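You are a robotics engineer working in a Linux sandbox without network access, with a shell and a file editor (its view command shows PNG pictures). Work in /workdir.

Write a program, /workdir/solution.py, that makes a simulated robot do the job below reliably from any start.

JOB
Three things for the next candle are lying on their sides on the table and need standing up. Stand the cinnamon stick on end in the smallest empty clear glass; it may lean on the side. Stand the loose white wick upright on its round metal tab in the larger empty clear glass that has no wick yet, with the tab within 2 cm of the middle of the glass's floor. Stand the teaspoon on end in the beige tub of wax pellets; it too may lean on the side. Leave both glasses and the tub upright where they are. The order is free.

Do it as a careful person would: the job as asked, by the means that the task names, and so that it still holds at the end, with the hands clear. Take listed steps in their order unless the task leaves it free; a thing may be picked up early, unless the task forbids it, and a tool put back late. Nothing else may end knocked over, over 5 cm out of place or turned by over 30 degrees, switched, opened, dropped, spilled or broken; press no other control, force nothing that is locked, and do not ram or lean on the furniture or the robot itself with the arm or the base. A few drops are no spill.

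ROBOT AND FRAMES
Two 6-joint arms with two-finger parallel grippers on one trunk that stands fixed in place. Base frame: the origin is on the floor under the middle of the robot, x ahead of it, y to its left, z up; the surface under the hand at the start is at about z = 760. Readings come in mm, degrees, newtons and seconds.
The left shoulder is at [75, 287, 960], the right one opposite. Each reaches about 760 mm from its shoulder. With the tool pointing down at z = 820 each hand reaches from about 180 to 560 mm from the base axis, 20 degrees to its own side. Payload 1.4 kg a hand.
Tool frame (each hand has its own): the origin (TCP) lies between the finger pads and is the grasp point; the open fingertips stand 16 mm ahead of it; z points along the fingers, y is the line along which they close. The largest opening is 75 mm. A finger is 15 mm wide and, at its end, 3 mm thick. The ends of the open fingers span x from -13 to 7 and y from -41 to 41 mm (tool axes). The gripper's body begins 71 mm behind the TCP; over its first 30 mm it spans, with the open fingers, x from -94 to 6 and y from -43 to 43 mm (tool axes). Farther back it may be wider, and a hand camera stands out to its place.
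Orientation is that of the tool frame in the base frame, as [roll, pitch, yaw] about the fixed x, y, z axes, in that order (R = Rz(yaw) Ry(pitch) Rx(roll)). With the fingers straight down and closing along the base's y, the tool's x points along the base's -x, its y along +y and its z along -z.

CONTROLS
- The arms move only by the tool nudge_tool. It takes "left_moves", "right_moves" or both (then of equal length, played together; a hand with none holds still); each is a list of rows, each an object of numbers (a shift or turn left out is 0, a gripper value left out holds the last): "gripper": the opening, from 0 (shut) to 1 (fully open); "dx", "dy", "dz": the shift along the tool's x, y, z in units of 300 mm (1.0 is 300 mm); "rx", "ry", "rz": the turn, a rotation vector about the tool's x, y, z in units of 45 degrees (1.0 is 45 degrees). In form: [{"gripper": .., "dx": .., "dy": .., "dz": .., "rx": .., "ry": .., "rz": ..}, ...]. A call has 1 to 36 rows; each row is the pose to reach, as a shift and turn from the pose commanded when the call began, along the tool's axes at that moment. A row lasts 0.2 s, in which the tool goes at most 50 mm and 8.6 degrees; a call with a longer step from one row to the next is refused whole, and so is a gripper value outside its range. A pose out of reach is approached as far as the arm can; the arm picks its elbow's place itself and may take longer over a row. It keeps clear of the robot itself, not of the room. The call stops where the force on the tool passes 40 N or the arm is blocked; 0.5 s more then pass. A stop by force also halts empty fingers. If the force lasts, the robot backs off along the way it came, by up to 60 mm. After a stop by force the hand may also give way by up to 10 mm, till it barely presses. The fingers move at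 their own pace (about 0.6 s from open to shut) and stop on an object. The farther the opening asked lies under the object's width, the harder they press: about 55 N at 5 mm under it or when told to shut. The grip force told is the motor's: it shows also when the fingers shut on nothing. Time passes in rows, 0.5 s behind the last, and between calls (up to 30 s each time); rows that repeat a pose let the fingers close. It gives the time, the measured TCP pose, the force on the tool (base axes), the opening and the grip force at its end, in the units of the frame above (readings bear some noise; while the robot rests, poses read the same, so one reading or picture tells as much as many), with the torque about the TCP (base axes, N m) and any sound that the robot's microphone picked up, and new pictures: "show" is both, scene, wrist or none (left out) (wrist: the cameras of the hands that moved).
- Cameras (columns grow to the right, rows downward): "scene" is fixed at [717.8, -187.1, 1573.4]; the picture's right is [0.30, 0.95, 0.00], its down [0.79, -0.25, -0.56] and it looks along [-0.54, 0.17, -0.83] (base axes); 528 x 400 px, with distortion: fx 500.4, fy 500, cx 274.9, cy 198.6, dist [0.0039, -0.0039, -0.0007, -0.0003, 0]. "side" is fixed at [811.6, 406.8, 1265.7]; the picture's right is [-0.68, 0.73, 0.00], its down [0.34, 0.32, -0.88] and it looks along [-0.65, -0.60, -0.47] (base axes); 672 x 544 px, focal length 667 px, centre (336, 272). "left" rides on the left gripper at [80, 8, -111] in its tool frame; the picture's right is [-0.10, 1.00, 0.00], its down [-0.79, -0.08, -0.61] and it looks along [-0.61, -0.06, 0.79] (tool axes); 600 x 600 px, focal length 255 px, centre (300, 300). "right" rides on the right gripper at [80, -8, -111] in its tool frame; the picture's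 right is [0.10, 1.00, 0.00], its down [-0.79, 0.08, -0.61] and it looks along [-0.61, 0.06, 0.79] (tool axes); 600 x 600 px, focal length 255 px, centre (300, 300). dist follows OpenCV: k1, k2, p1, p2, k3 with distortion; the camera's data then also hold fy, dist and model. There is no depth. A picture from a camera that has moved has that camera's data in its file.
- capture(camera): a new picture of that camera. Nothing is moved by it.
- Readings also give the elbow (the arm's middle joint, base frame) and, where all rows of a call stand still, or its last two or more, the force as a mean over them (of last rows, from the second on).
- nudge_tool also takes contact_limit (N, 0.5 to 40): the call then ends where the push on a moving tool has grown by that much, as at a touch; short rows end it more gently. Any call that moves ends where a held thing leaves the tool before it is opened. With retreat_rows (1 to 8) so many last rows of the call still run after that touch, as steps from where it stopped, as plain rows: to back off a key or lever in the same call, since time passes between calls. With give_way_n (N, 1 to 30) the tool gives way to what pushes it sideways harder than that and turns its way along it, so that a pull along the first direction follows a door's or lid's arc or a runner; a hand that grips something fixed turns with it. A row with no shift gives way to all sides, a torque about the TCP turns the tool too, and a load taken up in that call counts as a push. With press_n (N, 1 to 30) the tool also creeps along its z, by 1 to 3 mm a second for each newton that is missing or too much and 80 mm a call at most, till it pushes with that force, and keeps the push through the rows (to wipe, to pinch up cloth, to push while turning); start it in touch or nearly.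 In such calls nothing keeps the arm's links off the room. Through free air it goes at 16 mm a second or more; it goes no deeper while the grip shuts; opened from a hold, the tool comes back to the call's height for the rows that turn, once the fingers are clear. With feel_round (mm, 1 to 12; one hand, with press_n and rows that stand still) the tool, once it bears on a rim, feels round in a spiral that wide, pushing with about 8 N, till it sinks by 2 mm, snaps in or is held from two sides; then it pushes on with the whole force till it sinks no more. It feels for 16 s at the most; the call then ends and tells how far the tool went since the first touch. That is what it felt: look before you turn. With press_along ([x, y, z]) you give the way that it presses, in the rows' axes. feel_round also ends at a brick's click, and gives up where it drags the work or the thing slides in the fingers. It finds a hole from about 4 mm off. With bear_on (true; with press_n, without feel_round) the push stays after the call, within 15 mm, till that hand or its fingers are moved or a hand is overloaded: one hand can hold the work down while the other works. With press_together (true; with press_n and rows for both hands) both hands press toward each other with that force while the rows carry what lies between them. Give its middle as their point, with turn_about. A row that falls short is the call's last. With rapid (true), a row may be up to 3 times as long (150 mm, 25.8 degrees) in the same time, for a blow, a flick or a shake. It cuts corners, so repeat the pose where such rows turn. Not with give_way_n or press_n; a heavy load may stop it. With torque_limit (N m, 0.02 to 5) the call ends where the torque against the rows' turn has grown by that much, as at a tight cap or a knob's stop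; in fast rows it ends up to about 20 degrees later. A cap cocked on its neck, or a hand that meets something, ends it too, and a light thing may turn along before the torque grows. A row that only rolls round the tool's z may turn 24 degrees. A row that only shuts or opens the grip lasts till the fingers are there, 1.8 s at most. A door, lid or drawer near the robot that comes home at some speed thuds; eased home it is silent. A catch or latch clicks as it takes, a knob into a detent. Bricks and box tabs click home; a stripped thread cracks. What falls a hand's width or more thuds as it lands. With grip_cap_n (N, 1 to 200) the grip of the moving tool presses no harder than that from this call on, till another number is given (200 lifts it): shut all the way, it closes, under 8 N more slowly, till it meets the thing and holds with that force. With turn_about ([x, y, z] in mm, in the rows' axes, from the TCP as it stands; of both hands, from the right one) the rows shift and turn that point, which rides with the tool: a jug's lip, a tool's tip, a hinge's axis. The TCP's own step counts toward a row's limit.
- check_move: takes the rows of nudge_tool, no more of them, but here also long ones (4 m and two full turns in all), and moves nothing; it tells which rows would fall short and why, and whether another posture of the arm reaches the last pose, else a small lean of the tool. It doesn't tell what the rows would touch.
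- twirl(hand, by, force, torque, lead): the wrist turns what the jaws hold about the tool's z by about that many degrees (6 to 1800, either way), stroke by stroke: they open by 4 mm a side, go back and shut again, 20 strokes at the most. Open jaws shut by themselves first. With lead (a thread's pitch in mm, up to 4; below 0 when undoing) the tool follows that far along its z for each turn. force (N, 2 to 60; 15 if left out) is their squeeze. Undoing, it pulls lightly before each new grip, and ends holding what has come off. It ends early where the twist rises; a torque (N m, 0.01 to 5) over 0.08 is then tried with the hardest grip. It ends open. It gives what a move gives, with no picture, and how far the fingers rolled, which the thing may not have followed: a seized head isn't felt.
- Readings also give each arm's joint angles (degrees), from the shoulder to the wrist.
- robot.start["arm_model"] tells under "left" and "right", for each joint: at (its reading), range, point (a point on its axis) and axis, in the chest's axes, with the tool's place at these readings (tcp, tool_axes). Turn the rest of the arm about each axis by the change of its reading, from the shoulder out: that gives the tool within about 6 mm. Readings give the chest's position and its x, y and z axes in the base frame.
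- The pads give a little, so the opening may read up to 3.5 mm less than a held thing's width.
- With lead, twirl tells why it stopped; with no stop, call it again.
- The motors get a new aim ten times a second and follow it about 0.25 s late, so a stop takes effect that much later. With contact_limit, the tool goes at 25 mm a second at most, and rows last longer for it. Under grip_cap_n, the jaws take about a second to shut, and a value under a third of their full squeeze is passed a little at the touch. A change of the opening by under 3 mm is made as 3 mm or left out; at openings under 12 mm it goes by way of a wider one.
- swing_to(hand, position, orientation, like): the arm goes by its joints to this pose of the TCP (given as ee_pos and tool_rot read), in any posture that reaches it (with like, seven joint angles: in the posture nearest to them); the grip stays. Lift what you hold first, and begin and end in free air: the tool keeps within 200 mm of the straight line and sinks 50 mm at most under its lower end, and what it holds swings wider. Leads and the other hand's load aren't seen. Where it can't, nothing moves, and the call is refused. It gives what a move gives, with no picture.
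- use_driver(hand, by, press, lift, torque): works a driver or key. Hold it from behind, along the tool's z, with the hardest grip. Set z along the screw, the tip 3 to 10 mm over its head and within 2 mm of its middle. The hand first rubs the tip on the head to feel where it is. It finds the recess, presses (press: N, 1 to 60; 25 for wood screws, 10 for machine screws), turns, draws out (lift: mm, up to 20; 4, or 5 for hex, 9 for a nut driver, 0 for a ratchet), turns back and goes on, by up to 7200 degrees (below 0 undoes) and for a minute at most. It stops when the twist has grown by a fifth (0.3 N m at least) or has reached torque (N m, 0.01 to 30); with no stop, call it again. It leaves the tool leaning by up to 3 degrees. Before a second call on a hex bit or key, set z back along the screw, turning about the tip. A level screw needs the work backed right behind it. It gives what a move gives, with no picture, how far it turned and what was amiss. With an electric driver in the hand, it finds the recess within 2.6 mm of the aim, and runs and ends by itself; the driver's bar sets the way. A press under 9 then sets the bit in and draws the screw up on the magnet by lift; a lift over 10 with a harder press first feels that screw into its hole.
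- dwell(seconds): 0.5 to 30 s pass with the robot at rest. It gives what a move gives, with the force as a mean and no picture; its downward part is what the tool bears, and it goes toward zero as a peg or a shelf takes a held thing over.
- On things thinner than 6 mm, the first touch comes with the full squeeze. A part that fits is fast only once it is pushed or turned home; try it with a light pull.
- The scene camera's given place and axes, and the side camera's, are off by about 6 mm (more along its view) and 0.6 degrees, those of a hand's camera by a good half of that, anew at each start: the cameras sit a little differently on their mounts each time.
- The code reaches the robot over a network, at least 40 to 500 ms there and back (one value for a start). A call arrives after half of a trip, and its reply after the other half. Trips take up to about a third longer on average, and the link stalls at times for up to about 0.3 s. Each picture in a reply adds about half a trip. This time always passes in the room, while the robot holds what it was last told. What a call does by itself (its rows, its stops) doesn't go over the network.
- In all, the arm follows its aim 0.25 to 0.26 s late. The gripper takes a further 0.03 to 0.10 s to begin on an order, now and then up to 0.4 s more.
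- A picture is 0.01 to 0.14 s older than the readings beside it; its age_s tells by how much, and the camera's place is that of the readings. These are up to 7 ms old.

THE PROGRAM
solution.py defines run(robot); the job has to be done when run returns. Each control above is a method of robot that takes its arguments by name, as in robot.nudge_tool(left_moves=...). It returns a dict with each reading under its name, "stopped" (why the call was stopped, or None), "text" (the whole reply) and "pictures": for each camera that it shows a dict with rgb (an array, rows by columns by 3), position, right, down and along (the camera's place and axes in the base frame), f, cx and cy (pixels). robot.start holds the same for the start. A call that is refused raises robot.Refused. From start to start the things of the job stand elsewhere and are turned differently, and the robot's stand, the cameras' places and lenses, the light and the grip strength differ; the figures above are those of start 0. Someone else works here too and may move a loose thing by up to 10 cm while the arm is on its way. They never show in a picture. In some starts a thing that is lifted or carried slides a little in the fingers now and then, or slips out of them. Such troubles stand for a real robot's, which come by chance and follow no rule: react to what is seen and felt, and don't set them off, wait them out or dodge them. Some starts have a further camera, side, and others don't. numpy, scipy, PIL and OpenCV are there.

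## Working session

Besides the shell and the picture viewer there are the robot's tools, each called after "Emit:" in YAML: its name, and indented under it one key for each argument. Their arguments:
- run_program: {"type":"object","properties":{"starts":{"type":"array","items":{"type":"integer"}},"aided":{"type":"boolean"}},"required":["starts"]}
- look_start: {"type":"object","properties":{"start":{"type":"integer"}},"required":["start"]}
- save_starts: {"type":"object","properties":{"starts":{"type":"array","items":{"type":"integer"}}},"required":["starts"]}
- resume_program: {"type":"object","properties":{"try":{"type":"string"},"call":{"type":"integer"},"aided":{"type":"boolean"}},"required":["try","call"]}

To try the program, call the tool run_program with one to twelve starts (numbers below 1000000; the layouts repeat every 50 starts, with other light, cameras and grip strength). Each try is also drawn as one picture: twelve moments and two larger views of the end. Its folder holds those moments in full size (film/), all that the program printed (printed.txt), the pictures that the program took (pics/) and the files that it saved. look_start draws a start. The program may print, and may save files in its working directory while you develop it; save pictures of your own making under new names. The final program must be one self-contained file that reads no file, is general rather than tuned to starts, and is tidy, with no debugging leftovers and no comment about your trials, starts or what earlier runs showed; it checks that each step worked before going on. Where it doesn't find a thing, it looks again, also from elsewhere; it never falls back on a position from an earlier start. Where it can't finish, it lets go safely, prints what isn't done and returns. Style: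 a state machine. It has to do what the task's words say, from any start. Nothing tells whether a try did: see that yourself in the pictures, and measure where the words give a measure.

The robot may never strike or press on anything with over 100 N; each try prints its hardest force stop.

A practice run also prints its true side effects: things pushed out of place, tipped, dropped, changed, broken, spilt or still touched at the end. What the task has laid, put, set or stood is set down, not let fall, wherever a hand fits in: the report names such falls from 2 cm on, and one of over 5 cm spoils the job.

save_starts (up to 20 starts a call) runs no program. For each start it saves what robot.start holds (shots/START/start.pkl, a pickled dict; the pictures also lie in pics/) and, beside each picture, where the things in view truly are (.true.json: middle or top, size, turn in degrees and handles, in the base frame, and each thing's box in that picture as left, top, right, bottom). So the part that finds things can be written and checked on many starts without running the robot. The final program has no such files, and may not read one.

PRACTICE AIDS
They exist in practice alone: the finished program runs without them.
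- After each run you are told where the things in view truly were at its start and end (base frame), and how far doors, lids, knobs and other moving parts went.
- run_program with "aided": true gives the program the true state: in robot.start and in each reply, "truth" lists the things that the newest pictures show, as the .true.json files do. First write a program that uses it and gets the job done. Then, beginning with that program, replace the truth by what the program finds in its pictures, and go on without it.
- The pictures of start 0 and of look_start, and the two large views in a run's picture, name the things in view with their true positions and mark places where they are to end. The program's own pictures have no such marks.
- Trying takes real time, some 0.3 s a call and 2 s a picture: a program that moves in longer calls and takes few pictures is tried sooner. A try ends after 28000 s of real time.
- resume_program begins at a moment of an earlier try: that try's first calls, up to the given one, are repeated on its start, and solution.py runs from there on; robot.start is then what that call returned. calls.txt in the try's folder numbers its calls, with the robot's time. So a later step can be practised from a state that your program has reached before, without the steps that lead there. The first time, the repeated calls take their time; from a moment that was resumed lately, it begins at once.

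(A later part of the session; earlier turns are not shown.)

Emit:
run_program:
  starts: [105,106,107,108,109,128,136,137,150,153]

```text
start 105: the program ran to its end; ended at 703 s after 352 calls; force stops 0; side effects: none; picture: runs/028_start105/film.png
truly, at the start (base frame, mm): cinnamon stick middle [330.0, 90.0, 765.0], turned -90.0 degrees; votive glass top [490.0, 30.0, 767.0], turned 117.0 degrees; tabbed wick middle [360.0, 10.0, 765.0], turned -90.0 degrees; middle of the spare jar's floor top [552.0, -125.0, 767.0], turned 30.0 degrees; teaspoon middle [333.0, 267.0, 767.0], turned 92.0 degrees; wax pellet tub middle [480.0, 210.0, 804.0], turned -90.0 degrees; votive glass middle [490.0, 30.0, 791.0], turned 117.0 degrees; spare jar middle [552.0, -125.0, 801.0], turned 30.0 degrees; rosewood chopstick middle [602.0, 216.0, 843.0], turned 77.0 degrees; rose petal middle [562.0, 299.0, 763.0], turned 11.0 degrees; amber candle jar middle [609.0, 193.0, 817.0], turned -90.0 degrees; right table drawer middle [442.0, 150.0, 648.0], slid to 0.0 (shut 0.0, open 320.0); rose petal middle [587.0, 298.0, 763.0], turned -57.0 degrees
truly, at the end (base frame, mm): cinnamon stick middle [495.0, 24.0, 809.0], turned -51.0 degrees; votive glass top [491.0, 29.0, 767.0], turned 118.0 degrees; tabbed wick middle [555.0, -127.0, 827.0], turned -39.0 degrees; middle of the spare jar's floor top [552.0, -125.0, 767.0], turned 30.0 degrees; teaspoon middle [487.0, 207.0, 840.0], turned 101.0 degrees; wax pellet tub middle [480.0, 210.0, 804.0], turned -90.0 degrees; rosewood chopstick middle [602.0, 216.0, 843.0], turned 77.0 degrees; rose petal middle [529.0, 304.0, 763.0], turned 8.0 degrees; rose petal middle [544.0, 318.0, 763.0],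 turned 6.0 degrees; rose petal middle [557.0, 314.0, 762.0], turned -170.0 degrees; rose petal middle [562.0, 299.0, 763.0], turned 11.0 degrees; rose petal middle [565.0, 291.0, 763.0], turned -119.0 degrees; spare jar middle [552.0, -125.0, 801.0], turned 30.0 degrees; amber candle jar middle [609.0, 193.0, 817.0], turned -90.0 degrees; rose petal middle [624.0, 391.0, 763.0], turned -102.0 degrees; votive glass middle [491.0, 29.0, 791.0], turned 118.0 degrees
truly, parts that move: right table drawer slides from 0 (shut) to 320 (open) mm: 0 at the start, 0 to 0 on the way, 0 at the end
Done: standing the cinnamon stick in the small glass.
Done: standing the wick in the larger glass.
Done: standing the teaspoon in the tub.

start 106: the program ran to its end; ended at 592 s after 344 calls; force stops 0; side effects: none; picture: runs/028_start106/film.png
truly, at the start (base frame, mm): cinnamon stick middle [287.0, 113.0, 765.0], turned -175.0 degrees; votive glass top [447.0, 72.0, 767.0], turned 7.0 degrees; tabbed wick middle [310.0, 10.0, 765.0], turned -90.0 degrees; middle of the spare jar's floor top [539.0, -82.0, 767.0], turned 107.0 degrees; teaspoon middle [248.0, 217.0, 767.0], turned 168.0 degrees; wax pellet tub middle [430.0, 210.0, 804.0], turned -90.0 degrees; votive glass middle [447.0, 72.0, 791.0], turned 7.0 degrees; rosewood chopstick middle [552.0, 216.0, 843.0], turned 77.0 degrees; rose petal middle [479.0, 304.0, 763.0], turned 8.0 degrees; rose petal middle [494.0, 318.0, 763.0], turned 6.0 degrees; rose petal middle [512.0, 299.0, 763.0], turned 11.0 degrees; rose petal middle [515.0, 291.0, 763.0], turned -119.0 degrees; spare jar middle [539.0, -82.0, 801.0], turned 107.0 degrees; rose petal middle [537.0, 298.0, 763.0],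 turned -57.0 degrees; amber candle jar middle [559.0, 193.0, 817.0], turned -90.0 degrees; rose bud middle [601.0, 275.0, 765.0], turned -79.0 degrees
truly, at the end (base frame, mm): cinnamon stick middle [455.0, 68.0, 809.0], turned -39.0 degrees; votive glass top [447.0, 72.0, 767.0], turned 7.0 degrees; tabbed wick middle [537.0, -82.0, 827.0], turned -32.0 degrees; middle of the spare jar's floor top [539.0, -82.0, 767.0], turned 107.0 degrees; teaspoon middle [438.0, 209.0, 839.0], turned 140.0 degrees; wax pellet tub middle [430.0, 210.0, 804.0], turned -90.0 degrees; rosewood chopstick middle [552.0, 216.0, 843.0], turned 77.0 degrees; rose petal middle [479.0, 304.0, 763.0], turned 8.0 degrees; rose petal middle [494.0, 318.0, 763.0], turned 6.0 degrees; rose petal middle [512.0, 299.0, 763.0], turned 11.0 degrees; rose petal middle [515.0, 291.0, 763.0], turned -119.0 degrees; amber candle jar middle [559.0, 193.0, 817.0], turned -90.0 degrees; votive glass middle [447.0, 72.0, 791.0], turned 7.0 degrees; rose petal middle [574.0, 391.0, 763.0], turned -102.0 degrees; rose bud middle [601.0, 275.0, 765.0], turned -79.0 degrees; spare jar middle [539.0, -82.0, 801.0], turned 107.0 degrees
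Done: standing the cinnamon stick in the small glass.
Done: standing the wick in the larger glass.
Done: standing the teaspoon in the tub.

start 107: the program ran to its end; ended at 451 s after 261 calls; force stops 0; side effects: none; picture: runs/028_start107/film.png
truly, at the start (base frame, mm): cinnamon stick middle [241.0, -100.0, 765.0], turned -139.0 degrees; votive glass top [438.0, -84.0, 767.0], turned -149.0 degrees; tabbed wick middle [310.0, -90.0, 765.0], turned -90.0 degrees; middle of the spare jar's floor top [353.0, -233.0, 767.0], turned 154.0 degrees; teaspoon middle [289.0, 157.0, 767.0], turned -109.0 degrees; spare jar middle [353.0, -233.0, 801.0], turned 154.0 degrees; votive glass middle [438.0, -84.0, 791.0], turned -149.0 degrees; wax pellet tub middle [430.0, 110.0, 804.0], turned -90.0 degrees; rosewood chopstick middle [552.0, 116.0, 843.0], turned 77.0 degrees; rose petal middle [479.0, 204.0, 763.0], turned 8.0 degrees; rose petal middle [494.0, 218.0, 763.0], turned 6.0 degrees; rose petal middle [512.0, 199.0, 763.0], turned 11.0 degrees; amber candle jar middle [559.0, 93.0, 817.0], turned -90.0 degrees; rose petal middle [521.0, 205.0, 763.0], turned -80.0 degrees; rose petal middle [537.0, 198.0, 763.0], turned -57.0 degrees; rose bud middle [601.0, 175.0, 765.0], turned -79.0 degrees
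truly, at the end (base frame, mm): cinnamon stick middle [446.0, -87.0, 809.0], turned 30.0 degrees; votive glass top [438.0, -84.0, 767.0], turned -149.0 degrees; tabbed wick middle [355.0, -237.0, 827.0], turned -80.0 degrees; middle of the spare jar's floor top [353.0, -233.0, 767.0], turned 154.0 degrees; teaspoon middle [433.0, 109.0, 838.0], turned 97.0 degrees; wax tub top [430.0, 110.0, 764.0], turned -90.0 degrees; spare jar middle [353.0, -233.0, 801.0], turned 154.0 degrees; wax pellet tub middle [430.0, 110.0, 804.0], turned -90.0 degrees; rose petal middle [479.0, 204.0, 763.0], turned 8.0 degrees; rose petal middle [494.0, 218.0, 763.0], turned 6.0 degrees; rose petal middle [507.0, 214.0, 762.0], turned -170.0 degrees; rose petal middle [515.0, 213.0, 762.0], turned -54.0 degrees; votive glass middle [438.0, -84.0, 791.0], turned -149.0 degrees; rose petal middle [512.0, 199.0, 763.0], turned 11.0 degrees; rosewood chopstick middle [552.0, 116.0, 843.0], turned 77.0 degrees; rose petal middle [521.0, 205.0, 763.0], turned -80.0 degrees
Done: standing the cinnamon stick in the small glass.
Done: standing the wick in the larger glass.
Done: standing the teaspoon in the tub.

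start 108: the program ran to its end; ended at 530 s after 308 calls; force stops 0; side effects: none; picture: runs/028_start108/film.png
truly, at the start (base frame, mm): cinnamon stick middle [289.0, 31.0, 765.0], turned 34.0 degrees; votive glass top [423.0, -19.0, 767.0], turned -57.0 degrees; tabbed wick middle [310.0, -90.0, 765.0], turned -90.0 degrees; middle of the spare jar's floor top [402.0, -185.0, 767.0], turned 130.0 degrees; teaspoon middle [265.0, 171.0, 767.0], turned -44.0 degrees; spare jar middle [402.0, -185.0, 801.0], turned 130.0 degrees; wax pellet tub middle [430.0, 110.0, 804.0], turned -90.0 degrees; votive glass middle [423.0, -19.0, 791.0], turned -57.0 degrees; rosewood chopstick middle [552.0, 116.0, 843.0], turned 77.0 degrees; rose petal middle [479.0, 204.0, 763.0], turned 8.0 degrees; rose petal middle [494.0, 218.0, 763.0], turned 6.0 degrees; rose petal middle [512.0, 199.0, 763.0], turned 11.0 degrees; rose petal middle [515.0, 191.0, 763.0], turned -119.0 degrees; rose petal middle [521.0, 205.0, 763.0], turned -80.0 degrees; rose petal middle [537.0, 198.0, 763.0], turned -57.0 degrees; amber candle jar middle [559.0, 93.0, 817.0], turned -90.0 degrees
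truly, at the end (base frame, mm): cinnamon stick middle [428.0, -19.0, 809.0], turned -150.0 degrees; votive glass top [423.0, -19.0, 767.0], turned -57.0 degrees; tabbed wick middle [404.0, -190.0, 827.0], turned -26.0 degrees; middle of the spare jar's floor top [402.0, -185.0, 767.0], turned 130.0 degrees; teaspoon middle [435.0, 108.0, 838.0], turned 148.0 degrees; wax tub top [430.0, 110.0, 764.0], turned -90.0 degrees; spare jar middle [402.0, -185.0, 801.0], turned 130.0 degrees; rose petal middle [479.0, 204.0, 763.0], turned 8.0 degrees; wax pellet tub middle [430.0, 110.0, 804.0], turned -90.0 degrees; rose petal middle [494.0, 218.0, 763.0], turned 6.0 degrees; rose petal middle [507.0, 214.0, 762.0], turned -170.0 degrees; rose petal middle [515.0, 213.0, 762.0], turned -54.0 degrees; rose petal middle [512.0, 199.0, 763.0], turned 11.0 degrees; rose petal middle [521.0, 205.0, 763.0], turned -80.0 degrees; rosewood chopstick middle [552.0, 116.0, 843.0], turned 77.0 degrees; rose petal middle [515.0, 191.0, 763.0], turned -119.0 degrees
Done: standing the cinnamon stick in the small glass.
Done: standing the wick in the larger glass.
Done: standing the teaspoon in the tub.

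start 109: the program ran to its end; ended at 764 s after 444 calls; force stops 0; side effects: none; picture: runs/028_start109/film.png
truly, at the start (base frame, mm): cinnamon stick middle [314.0, 9.0, 765.0], turned 93.0 degrees; votive glass top [477.0, 5.0, 767.0], turned -125.0 degrees; tabbed wick middle [360.0, -40.0, 765.0], turned -90.0 degrees; middle of the spare jar's floor top [638.0, -176.0, 767.0], turned -108.0 degrees; teaspoon middle [280.0, 150.0, 767.0], turned 17.0 degrees; wax pellet tub middle [480.0, 160.0, 804.0], turned -90.0 degrees; votive glass middle [477.0, 5.0, 791.0], turned -125.0 degrees; rosewood chopstick middle [602.0, 166.0, 843.0], turned 77.0 degrees; rose petal middle [529.0, 254.0, 763.0], turned 8.0 degrees; rose petal middle [562.0, 249.0, 763.0], turned 11.0 degrees; rose petal middle [571.0, 255.0, 763.0], turned -80.0 degrees; amber candle jar middle [609.0, 143.0, 817.0], turned -90.0 degrees; rose petal middle [587.0, 248.0, 763.0], turned -57.0 degrees; spare jar middle [638.0, -176.0, 801.0], turned -108.0 degrees; rose bud middle [651.0, 224.0, 765.0], turned -79.0 degrees; rose bud middle [660.0, 212.0, 765.0], turned -78.0 degrees
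truly, at the end (base frame, mm): cinnamon stick middle [481.0, 8.0, 809.0], turned -131.0 degrees; votive glass top [478.0, 5.0, 767.0], turned -125.0 degrees; tabbed wick middle [642.0, -178.0, 827.0], turned 39.0 degrees; middle of the spare jar's floor top [638.0, -176.0, 767.0], turned -108.0 degrees; teaspoon middle [485.0, 160.0, 845.0], turned 107.0 degrees; wax tub top [480.0, 160.0, 764.0], turned -90.0 degrees; wax pellet tub middle [480.0, 160.0, 804.0], turned -90.0 degrees; rose petal middle [529.0, 254.0, 763.0], turned 8.0 degrees; rosewood chopstick middle [602.0, 166.0, 843.0], turned 77.0 degrees; rose petal middle [562.0, 249.0, 763.0], turned 11.0 degrees; rose petal middle [571.0, 255.0, 763.0], turned -80.0 degrees; rose petal middle [587.0, 248.0, 763.0], turned -57.0 degrees; rose petal middle [624.0, 341.0, 763.0], turned -102.0 degrees; spare jar middle [638.0, -176.0, 801.0], turned -108.0 degrees; amber candle jar middle [609.0, 143.0, 817.0], turned -90.0 degrees; star anise middle [644.0, 359.0, 765.0], turned -102.0 degrees
Trouble: the left arm stopped in row 11 (left hand): the held thing left the tool; the commanded pose is now the measured one
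Done: standing the cinnamon stick in the small glass.
Done: standing the wick in the larger glass.
Done: standing the teaspoon in the tub.

start 128: the program ran to its end; ended at 514 s after 303 calls; force stops 0; side effects: none; picture: runs/028_start128/film.png
truly, at the start (base frame, mm): cinnamon stick middle [280.0, -10.0, 765.0], turned -90.0 degrees; votive glass top [434.0, -99.0, 767.0], turned -110.0 degrees; tabbed wick middle [310.0, -90.0, 765.0], turned -90.0 degrees; middle of the spare jar's floor top [517.0, -196.0, 767.0], turned -74.0 degrees; teaspoon middle [251.0, 90.0, 767.0], turned 176.0 degrees; votive glass middle [434.0, -99.0, 791.0], turned -110.0 degrees; wax pellet tub middle [423.0, 97.0, 804.0], turned 1.0 degrees; spare jar middle [517.0, -196.0, 801.0], turned -74.0 degrees; rosewood chopstick middle [552.0, 116.0, 843.0], turned 77.0 degrees; rose petal middle [479.0, 204.0, 763.0], turned 8.0 degrees; amber candle jar middle [559.0, 93.0, 817.0], turned -90.0 degrees; rose petal middle [512.0, 199.0, 763.0], turned 11.0 degrees; rose petal middle [521.0, 205.0, 763.0], turned -80.0 degrees; rose bud middle [601.0, 175.0, 765.0], turned -79.0 degrees; rose bud middle [610.0, 162.0, 765.0], turned -78.0 degrees; rose bud middle [606.0, 185.0, 766.0], turned 105.0 degrees
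truly, at the end (base frame, mm): cinnamon stick middle [434.0, -103.0, 809.0], turned -131.0 degrees; votive glass top [434.0, -99.0, 767.0], turned -110.0 degrees; tabbed wick middle [523.0, -201.0, 827.0], turned 30.0 degrees; middle of the spare jar's floor top [517.0, -196.0, 767.0], turned -74.0 degrees; teaspoon middle [429.0, 96.0, 839.0], turned 102.0 degrees; wax tub top [423.0, 97.0, 764.0], turned 1.0 degrees; spare jar middle [517.0, -196.0, 801.0], turned -74.0 degrees; rose petal middle [479.0, 204.0, 763.0], turned 8.0 degrees; wax pellet tub middle [423.0, 97.0, 804.0], turned 1.0 degrees; votive glass middle [434.0, -99.0, 791.0], turned -110.0 degrees; rose petal middle [512.0, 199.0, 763.0], turned 11.0 degrees; rose petal middle [521.0, 205.0, 763.0], turned -80.0 degrees; rosewood chopstick middle [552.0, 116.0, 843.0], turned 77.0 degrees; rose petal middle [574.0, 291.0, 763.0], turned -102.0 degrees; star anise middle [594.0, 309.0, 765.0], turned -102.0 degrees; star anise middle [604.0, 293.0, 768.0], turned -59.0 degrees
Done: standing the cinnamon stick in the small glass.
Done: standing the wick in the larger glass.
Done: standing the teaspoon in the tub.

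start 136: the program ran to its end; ended at 979 s after 540 calls; force stops 0; side effects: none; picture: runs/028_start136/film.png
truly, at the start (base frame, mm): cinnamon stick middle [283.0, 56.0, 765.0], turned 171.0 degrees; votive glass top [454.0, 13.0, 767.0], turned -158.0 degrees; tabbed wick middle [310.0, -40.0, 765.0], turned -90.0 degrees; middle of the spare jar's floor top [422.0, -200.0, 767.0], turned 28.0 degrees; teaspoon middle [272.0, 234.0, 767.0], turned 158.0 degrees; wax pellet tub middle [430.0, 160.0, 804.0], turned -90.0 degrees; votive glass middle [454.0, 13.0, 791.0], turned -158.0 degrees; spare jar middle [422.0, -200.0, 801.0], turned 28.0 degrees; rosewood chopstick middle [552.0, 166.0, 843.0], turned 77.0 degrees; rose petal middle [479.0, 254.0, 763.0], turned 8.0 degrees; rose petal middle [494.0, 268.0, 763.0], turned 6.0 degrees; rose petal middle [515.0, 241.0, 763.0], turned -119.0 degrees; rose petal middle [512.0, 249.0, 763.0], turned 11.0 degrees; rose petal middle [507.0, 264.0, 762.0], turned -170.0 degrees; amber candle jar middle [559.0, 143.0, 817.0], turned -90.0 degrees; rose petal middle [521.0, 255.0, 763.0], turned -80.0 degrees
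truly, at the end (base frame, mm): cinnamon stick middle [460.0, 10.0, 809.0], turned 140.0 degrees; votive glass top [455.0, 12.0, 767.0], turned -158.0 degrees; tabbed wick middle [425.0, -199.0, 827.0], turned 124.0 degrees; middle of the spare jar's floor top [422.0, -200.0, 767.0], turned 28.0 degrees; teaspoon middle [433.0, 157.0, 839.0], turned 105.0 degrees; spare jar middle [422.0, -200.0, 801.0], turned 28.0 degrees; wax pellet tub middle [430.0, 160.0, 804.0], turned -90.0 degrees; rose petal middle [479.0, 254.0, 763.0], turned 8.0 degrees; rosewood chopstick middle [552.0, 166.0, 843.0], turned 77.0 degrees; rose petal middle [494.0, 268.0, 763.0], turned 6.0 degrees; rose petal middle [507.0, 264.0, 762.0], turned -170.0 degrees; rose petal middle [512.0, 249.0, 763.0], turned 11.0 degrees; rose petal middle [515.0, 241.0, 763.0], turned -119.0 degrees; rose petal middle [521.0, 255.0, 763.0], turned -80.0 degrees; rose petal middle [537.0, 248.0, 763.0], turned -57.0 degrees; amber candle jar middle [559.0, 143.0, 817.0], turned -90.0 degrees
Trouble: the left arm stopped in row 7 (left hand): the held thing left the tool; the commanded pose is now the measured one
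Trouble: the left arm stopped in row 23 (left hand): the held thing left the tool; the commanded pose is now the measured one
Done: standing the cinnamon stick in the small glass.
Done: standing the wick in the larger glass.
Done: standing the teaspoon in the tub.

start 137: the program ran to its end; ended at 477 s after 272 calls; force stops 0; side effects: none; picture: runs/028_start137/film.png
truly, at the start (base frame, mm): cinnamon stick middle [338.0, 124.0, 765.0], turned 29.0 degrees; votive glass top [477.0, 83.0, 767.0], turned -156.0 degrees; tabbed wick middle [360.0, 10.0, 765.0], turned -90.0 degrees; middle of the spare jar's floor top [496.0, -136.0, 767.0], turned 179.0 degrees; teaspoon middle [257.0, 247.0, 767.0], turned -91.0 degrees; wax pellet tub middle [480.0, 210.0, 804.0], turned -90.0 degrees; votive glass middle [477.0, 83.0, 791.0], turned -156.0 degrees; spare jar middle [496.0, -136.0, 801.0], turned 179.0 degrees; rosewood chopstick middle [602.0, 216.0, 843.0], turned 77.0 degrees; rose petal middle [529.0, 304.0, 763.0], turned 8.0 degrees; rose petal middle [544.0, 318.0, 763.0], turned 6.0 degrees; rose petal middle [565.0, 291.0, 763.0], turned -119.0 degrees; rose petal middle [562.0, 299.0, 763.0], turned 11.0 degrees; rose petal middle [557.0, 314.0, 762.0], turned -170.0 degrees; amber candle jar middle [609.0, 193.0, 817.0], turned -90.0 degrees; rose petal middle [571.0, 305.0, 763.0], turned -80.0 degrees
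truly, at the end (base frame, mm): cinnamon stick middle [482.0, 78.0, 809.0], turned -177.0 degrees; votive glass top [477.0, 83.0, 767.0], turned -156.0 degrees; tabbed wick middle [499.0, -138.0, 827.0], turned -61.0 degrees; middle of the spare jar's floor top [496.0, -136.0, 767.0], turned 179.0 degrees; teaspoon middle [486.0, 207.0, 840.0], turned -102.0 degrees; wax tub top [480.0, 210.0, 764.0], turned -90.0 degrees; wax pellet tub middle [480.0, 210.0, 804.0], turned -90.0 degrees; spare jar middle [496.0, -136.0, 801.0], turned 179.0 degrees; rosewood chopstick middle [602.0, 216.0, 843.0], turned 77.0 degrees; rose petal middle [529.0, 304.0, 763.0], turned 8.0 degrees; rose petal middle [544.0, 318.0, 763.0], turned 6.0 degrees; rose petal middle [557.0, 314.0, 762.0], turned -170.0 degrees; rose petal middle [562.0, 299.0, 763.0], turned 11.0 degrees; rose petal middle [565.0, 291.0, 763.0], turned -119.0 degrees; rose petal middle [571.0, 305.0, 763.0], turned -80.0 degrees; votive glass middle [477.0, 83.0, 791.0], turned -156.0 degrees
Done: standing the cinnamon stick in the small glass.
Done: standing the wick in the larger glass.
Done: standing the teaspoon in the tub.

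start 150: the program ran to its end; ended at 570 s after 292 calls; force stops 0; side effects: none; picture: runs/028_start150/film.png
truly, at the start (base frame, mm): cinnamon stick middle [280.0, -10.0, 765.0], turned -90.0 degrees; votive glass top [472.0, -84.0, 767.0], turned -112.0 degrees; tabbed wick middle [310.0, -90.0, 765.0], turned -90.0 degrees; middle of the spare jar's floor top [437.0, -268.0, 767.0], turned 5.0 degrees; teaspoon middle [270.0, 124.0, 767.0], turned 25.0 degrees; wax pellet tub middle [430.0, 110.0, 804.0], turned -90.0 degrees; rosewood chopstick middle [552.0, 116.0, 843.0], turned 77.0 degrees; rose petal middle [479.0, 204.0, 763.0], turned 8.0 degrees; votive glass middle [472.0, -84.0, 791.0], turned -112.0 degrees; amber candle jar middle [559.0, 93.0, 817.0], turned -90.0 degrees; spare jar middle [437.0, -268.0, 801.0], turned 5.0 degrees; rose petal middle [537.0, 198.0, 763.0], turned -57.0 degrees; rose bud middle [601.0, 175.0, 765.0], turned -79.0 degrees; rose bud middle [606.0, 185.0, 766.0], turned 105.0 degrees; rose bud middle [610.0, 162.0, 765.0], turned -78.0 degrees; rose petal middle [574.0, 291.0, 763.0], turned -102.0 degrees
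truly, at the end (base frame, mm): cinnamon stick middle [478.0, -86.0, 809.0], turned -40.0 degrees; votive glass top [472.0, -84.0, 767.0], turned -112.0 degrees; tabbed wick middle [436.0, -277.0, 827.0], turned -39.0 degrees; middle of the spare jar's floor top [437.0, -268.0, 767.0], turned 5.0 degrees; teaspoon middle [436.0, 105.0, 838.0], turned 92.0 degrees; wax tub top [430.0, 110.0, 764.0], turned -90.0 degrees; spare jar middle [437.0, -268.0, 801.0], turned 5.0 degrees; rose petal middle [479.0, 204.0, 763.0], turned 8.0 degrees; wax pellet tub middle [430.0, 110.0, 804.0], turned -90.0 degrees; rosewood chopstick middle [552.0, 116.0, 843.0], turned 77.0 degrees; votive glass middle [472.0, -84.0, 791.0], turned -112.0 degrees; rose petal middle [574.0, 291.0, 763.0], turned -102.0 degrees; star anise middle [594.0, 309.0, 765.0], turned -102.0 degrees; star anise middle [604.0, 293.0, 768.0], turned -59.0 degrees; star anise middle [607.0, 318.0, 765.0], turned -106.0 degrees; star anise middle [609.0, 332.0, 767.0], turned -73.0 degrees
Done: standing the cinnamon stick in the small glass.
Done: standing the wick in the larger glass.
Done: standing the teaspoon in the tub.

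start 153: the program ran to its end; ended at 412 s after 246 calls; force stops 0; side effects: none; picture: runs/028_start153/film.png
truly, at the start (base frame, mm): cinnamon stick middle [411.0, -69.0, 765.0], turned -97.0 degrees; votive glass top [590.0, -97.0, 767.0], turned -74.0 degrees; tabbed wick middle [460.0, -140.0, 765.0], turned -90.0 degrees; middle of the spare jar's floor top [559.0, -222.0, 767.0], turned -168.0 degrees; teaspoon middle [378.0, 121.0, 767.0], turned 133.0 degrees; spare jar middle [559.0, -222.0, 801.0], turned -168.0 degrees; wax pellet tub middle [580.0, 60.0, 804.0], turned -90.0 degrees; votive glass middle [590.0, -97.0, 791.0], turned -74.0 degrees; rose petal middle [629.0, 154.0, 763.0], turned 8.0 degrees; right table drawer middle [542.0, 0.0, 648.0], slid to 0.0 (shut 0.0, open 320.0)
truly, at the end (base frame, mm): cinnamon stick middle [603.0, -91.0, 809.0], turned 52.0 degrees; votive glass top [590.0, -97.0, 767.0], turned -73.0 degrees; tabbed wick middle [563.0, -223.0, 827.0], turned -19.0 degrees; middle of the spare jar's floor top [559.0, -222.0, 767.0], turned -168.0 degrees; teaspoon middle [585.0, 58.0, 840.0], turned 124.0 degrees; spare jar middle [559.0, -222.0, 801.0], turned -168.0 degrees; votive glass middle [590.0, -97.0, 791.0], turned -73.0 degrees; wax pellet tub middle [580.0, 60.0, 804.0], turned -90.0 degrees; rose petal middle [629.0, 154.0, 763.0], turned 8.0 degrees; rose petal middle [644.0, 167.0, 763.0], turned 6.0 degrees; rose petal middle [657.0, 164.0, 762.0], turned -170.0 degrees; rose petal middle [665.0, 163.0, 762.0], turned -54.0 degrees; rose petal middle [662.0, 149.0, 763.0], turned 11.0 degrees; rose petal middle [665.0, 141.0, 763.0], turned -119.0 degrees; rose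 petal middle [671.0, 154.0, 763.0], turned -80.0 degrees
truly, parts that move: right table drawer slides from 0 (shut) to 320 (open) mm: 0 at the start, 0 to 0 on the way, 0 at the end
Done: standing the cinnamon stick in the small glass.
Done: standing the wick in the larger glass.
Done: standing the teaspoon in the tub.
```

```bash
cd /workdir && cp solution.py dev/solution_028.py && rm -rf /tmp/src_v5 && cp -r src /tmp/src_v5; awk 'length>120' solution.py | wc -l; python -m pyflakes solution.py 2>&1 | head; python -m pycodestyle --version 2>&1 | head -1
```

```text
35
python3.13: No module named pyflakes
python3.13: No module named pycodestyle
```

View /workdir/runs/028_start136/film.png

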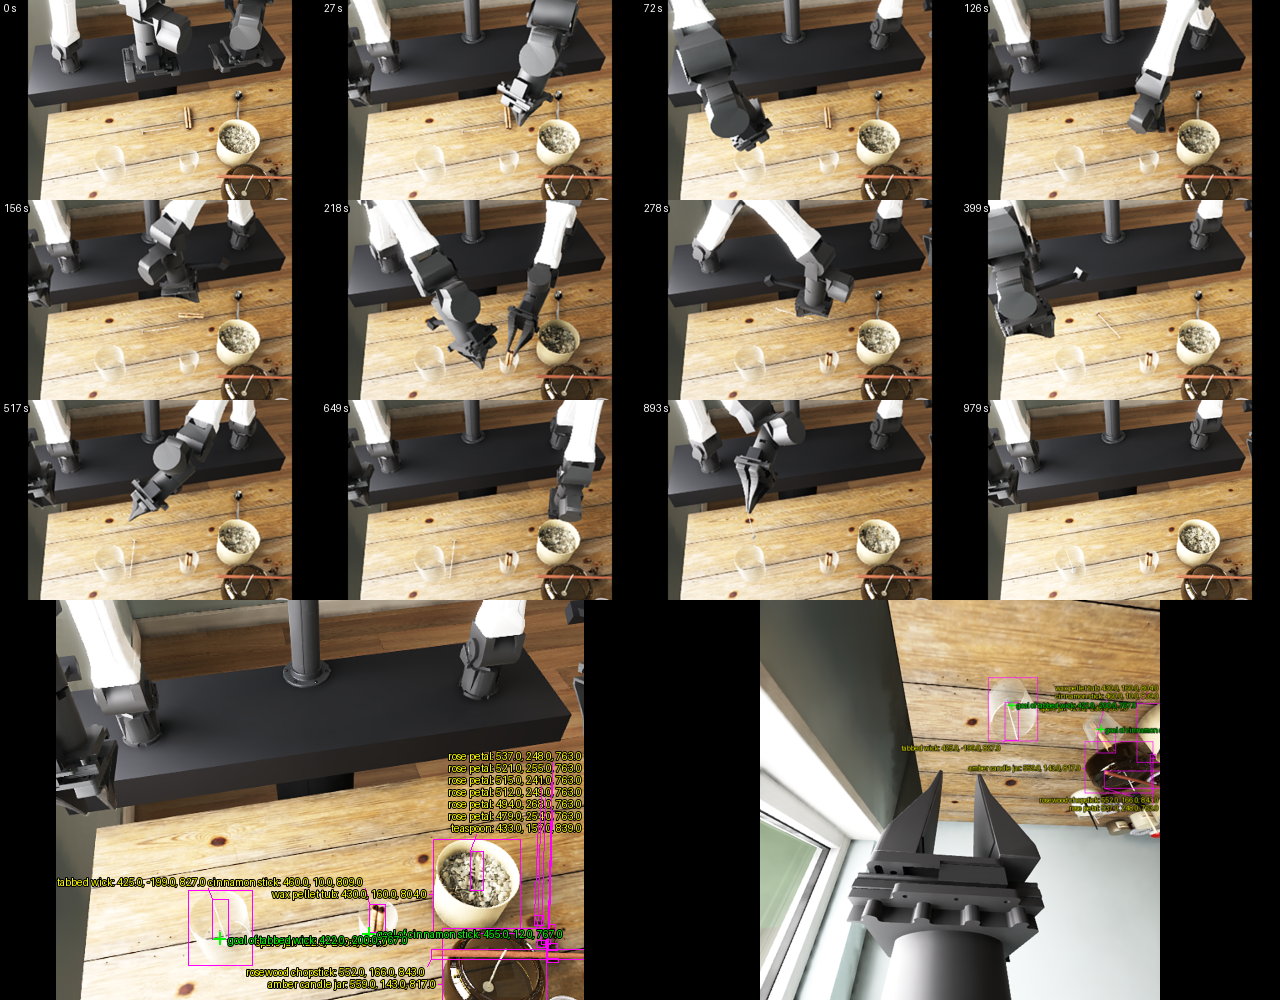

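```bash
cd /workdir && grep -nE '^.{121,}$' src/*.py | sed 's/^src.//' ; python - <<'EOF'
import ast,re
src=open('solution.py').read();tree=ast.parse(src)
names=[n.name for n in ast.walk(tree) if isinstance(n,(ast.FunctionDef,ast.ClassDef))]+[t.id for n in tree.body if isinstance(n,ast.Assign) for t in ast.walk(n.targets[0]) if isinstance(t,ast.Name)]+[a.asname or a.name for n in tree.body if isinstance(n,(ast.Import,ast.ImportFrom)) for a in n.names]
attrs={n.attr for n in ast.walk(tree) if isinstance(n,ast.Attribute) and isinstance(n.ctx,ast.Store)}-{n.attr for n in ast.walk(tree) if isinstance(n,ast.Attribute) and isinstance(n.ctx,ast.Load)}
print('unused',[n for n in set(names) if len(re.findall(r'\b'+n+r'\b',src))<2],attrs)
for f in ast.walk(tree):
    if isinstance(f,ast.FunctionDef):
        st={n.id for n in ast.walk(f) if isinstance(n,ast.Name) and isinstance(n.ctx,ast.Store)}|{a.arg for a in f.args.args};ld={n.id for n in ast.walk(f) if isinstance(n,ast.Name) and isinstance(n.ctx,ast.Load)}
        if st-ld-{'_','self'}: print(f.name,st-ld-{'_','self'})
EOF
```

```text
20_arm.py:12:ERROR_SPREAD = np.array([1.0, 1.0, 1.0, 3.0, 2.0, 2.0] + [0.05, 0.1, 0.3, 0.4] + [20.0] * 3 + [1.0, 1.0, 0.1] + [2.5] * 3 + [0.25] * 3)
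30_view.py:91:        """Adds the cue that shows a thing before any background: the change since a picture from nearly the same place."""
45_things.py:98:            pairs = transform(self.resting(90.0, 90.0, yaw), self.look.pairs[..., :3] + self.look.pairs[..., 3:] * [0, 1, 0])
45_things.py:131:            for level, radius, step in (height, rim_radius - 1.2, 3.7), (height, rim_radius - 1.2, -4.3), (2, foot_radius - 2, 5):
45_things.py:212:                likeness -= 0.4 * (other.gaps(poses[:, :3, 3]) < 6) * (np.abs(poses[:, :3, 0] @ other.pose[:3, 0]) > 0.95)
45_things.py:234:        steps = np.random.default_rng(0).normal(size=(4000, 6)) * [along, 0, 4, 0, 10, 0] * np.linspace(0, 1.5, 4000)[:, None]
45_things.py:245:        feet = heading(generator.uniform(0, 360, count)) * (vessel.radius - self.radii[-1]) * generator.uniform(size=(count, 1))
45_things.py:247:        at_rim = heading(generator.uniform(0, 360, count)) * (vessel.radius - self.radii[2]) + (vessel.top - vessel.floor) * UP
45_things.py:310:    rim = [((47 + 20 * x, 11.5 * y, 2, 0), (47 + 27 * x, 18 * y, 2, 0)) for x, y, _ in heading(np.linspace(-150, 150, 15))]
45_things.py:314:               radii=(6, 6, 6, 15, 10), width=8, pinch=41, vessel=Vessel("tub", 0.06, 57, 50, 88, 4, filling=58), flat=True)
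50_motion.py:55:            self.follow(arm, [displaced(arm.reading, 0.7 * miss / max(1, np.abs(miss[:3]).max() / 30, np.abs(miss[3:]).max() / 5))])
50_motion.py:58:        """Sinks in small steps till something bears the tool, as is expected near a pose; gives the height over that pose."""
55_clutter.py:19:        table = cv2.fillConvexPoly(np.zeros(bare.shape, np.uint8), cv2.convexHull(cv2.findNonZero(bare.astype(np.uint8))), 1)
55_clutter.py:32:                votes.append(cv2.remap(sight, cells[..., ::-1].astype(np.float32), None, cv2.INTER_NEAREST, borderValue=np.nan))
55_clutter.py:39:        self.field = ndimage.distance_transform_edt(~solid, sampling=5.0) - 2.5 if standing else np.full(solid.shape, 200.0)
55_clutter.py:50:            details.append(detail / (np.sqrt(blurred(detail**2, 2.5)) + 0.004) * view.nearness(points).astype(np.float32))
60_room.py:44:        return np.minimum(thin, (np.linalg.norm(points[..., None, :] - middles[thick], axis=-1) - radii[thick]).min(axis=-1))
60_room.py:47:        """How far the arm keeps from the things, the table, the robot's stand and the other arm, as it is or in other postures."""
60_room.py:53:        gaps += [self.gaps_to(other, middles, posture) - 15 for posture in ([other.joints] if others is None else others)]
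60_room.py:70:        detours = np.linalg.norm(vias - start, axis=1) + np.linalg.norm(vias - goal, axis=1) + arm.forward(vias)[:, 2, 3] / 3
70_plan.py:44:        """The tool's poses for standing the rod up: waiting beside the vessel, over it, at the release and backed off."""
70_plan.py:51:    """The tool's pose in a rod's frame: it pinches from above at x = along, with the fingers leaning toward the foot."""
70_plan.py:52:    rotation = turn(0, roll + 180.0 * rod.is_upside_down()) @ turn(2, 180.0 * backward) @ np.diag([1.0, -1, -1]) @ turn(1, lean)
70_plan.py:118:            if self.room.route(plan.arm, lifted, waiting, opening=rod.width, load=rod.balls(hold), skip=rod, others=[PARKED]):
70_plan.py:126:        around = transform(places, [[x, y, 0] for x in np.linspace(-0.5, 0.5, 5) * (rod.length + 50) for y in (-35, 35)])
70_plan.py:142:                worth = np.maximum(worth, np.where(merit > 5, np.minimum(merit, release_merit + 5) + liking - effort, -np.inf))
70_plan.py:150:            (-0.35, -0.25, -0.15, -0.05, 0.05), np.arange(-30.0, 30, 6), (0.0,) if rod.flat else (-18.0, 0, 18), (0, 1)))
70_plan.py:175:        """Postures, best first, in which the arm's camera sees into a rod's vessel, at right angles to a direction if it can."""
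70_plan.py:189:        hidden = np.min([self.room.gaps(rays, rod, rod.vessel)] + [self.room.gaps_to(other, rays, each) for each in others], axis=(0, 2))
80_job.py:83:        """Finds a rod on the table or, by pictures that show what has changed, in a vessel; there it takes more to convince."""
80_job.py:103:        """Takes the arm's camera to where it sees into a rod's vessel; gives the picture, or None if it cannot get there."""
80_job.py:141:        compared = [view.compare_with(self.first_views[place]) for place, view in pictures.items() if place in self.first_views]
80_job.py:145:        self.room.clutter = Clutter(views, [part for thing in self.room.things if thing.seen for part in thing.cylinders()])
80_job.py:236:        """Brings the other hand's camera to watch from the side; if it cannot make out the vessel, it first looks from above."""
80_job.py:298:            view = self.view_into(arm, rod, rod.vessel.pose[:3, 3] - self.before.pose[:3, 3], [self.rig.other(arm).joints])
unused [] {'angle'}
```

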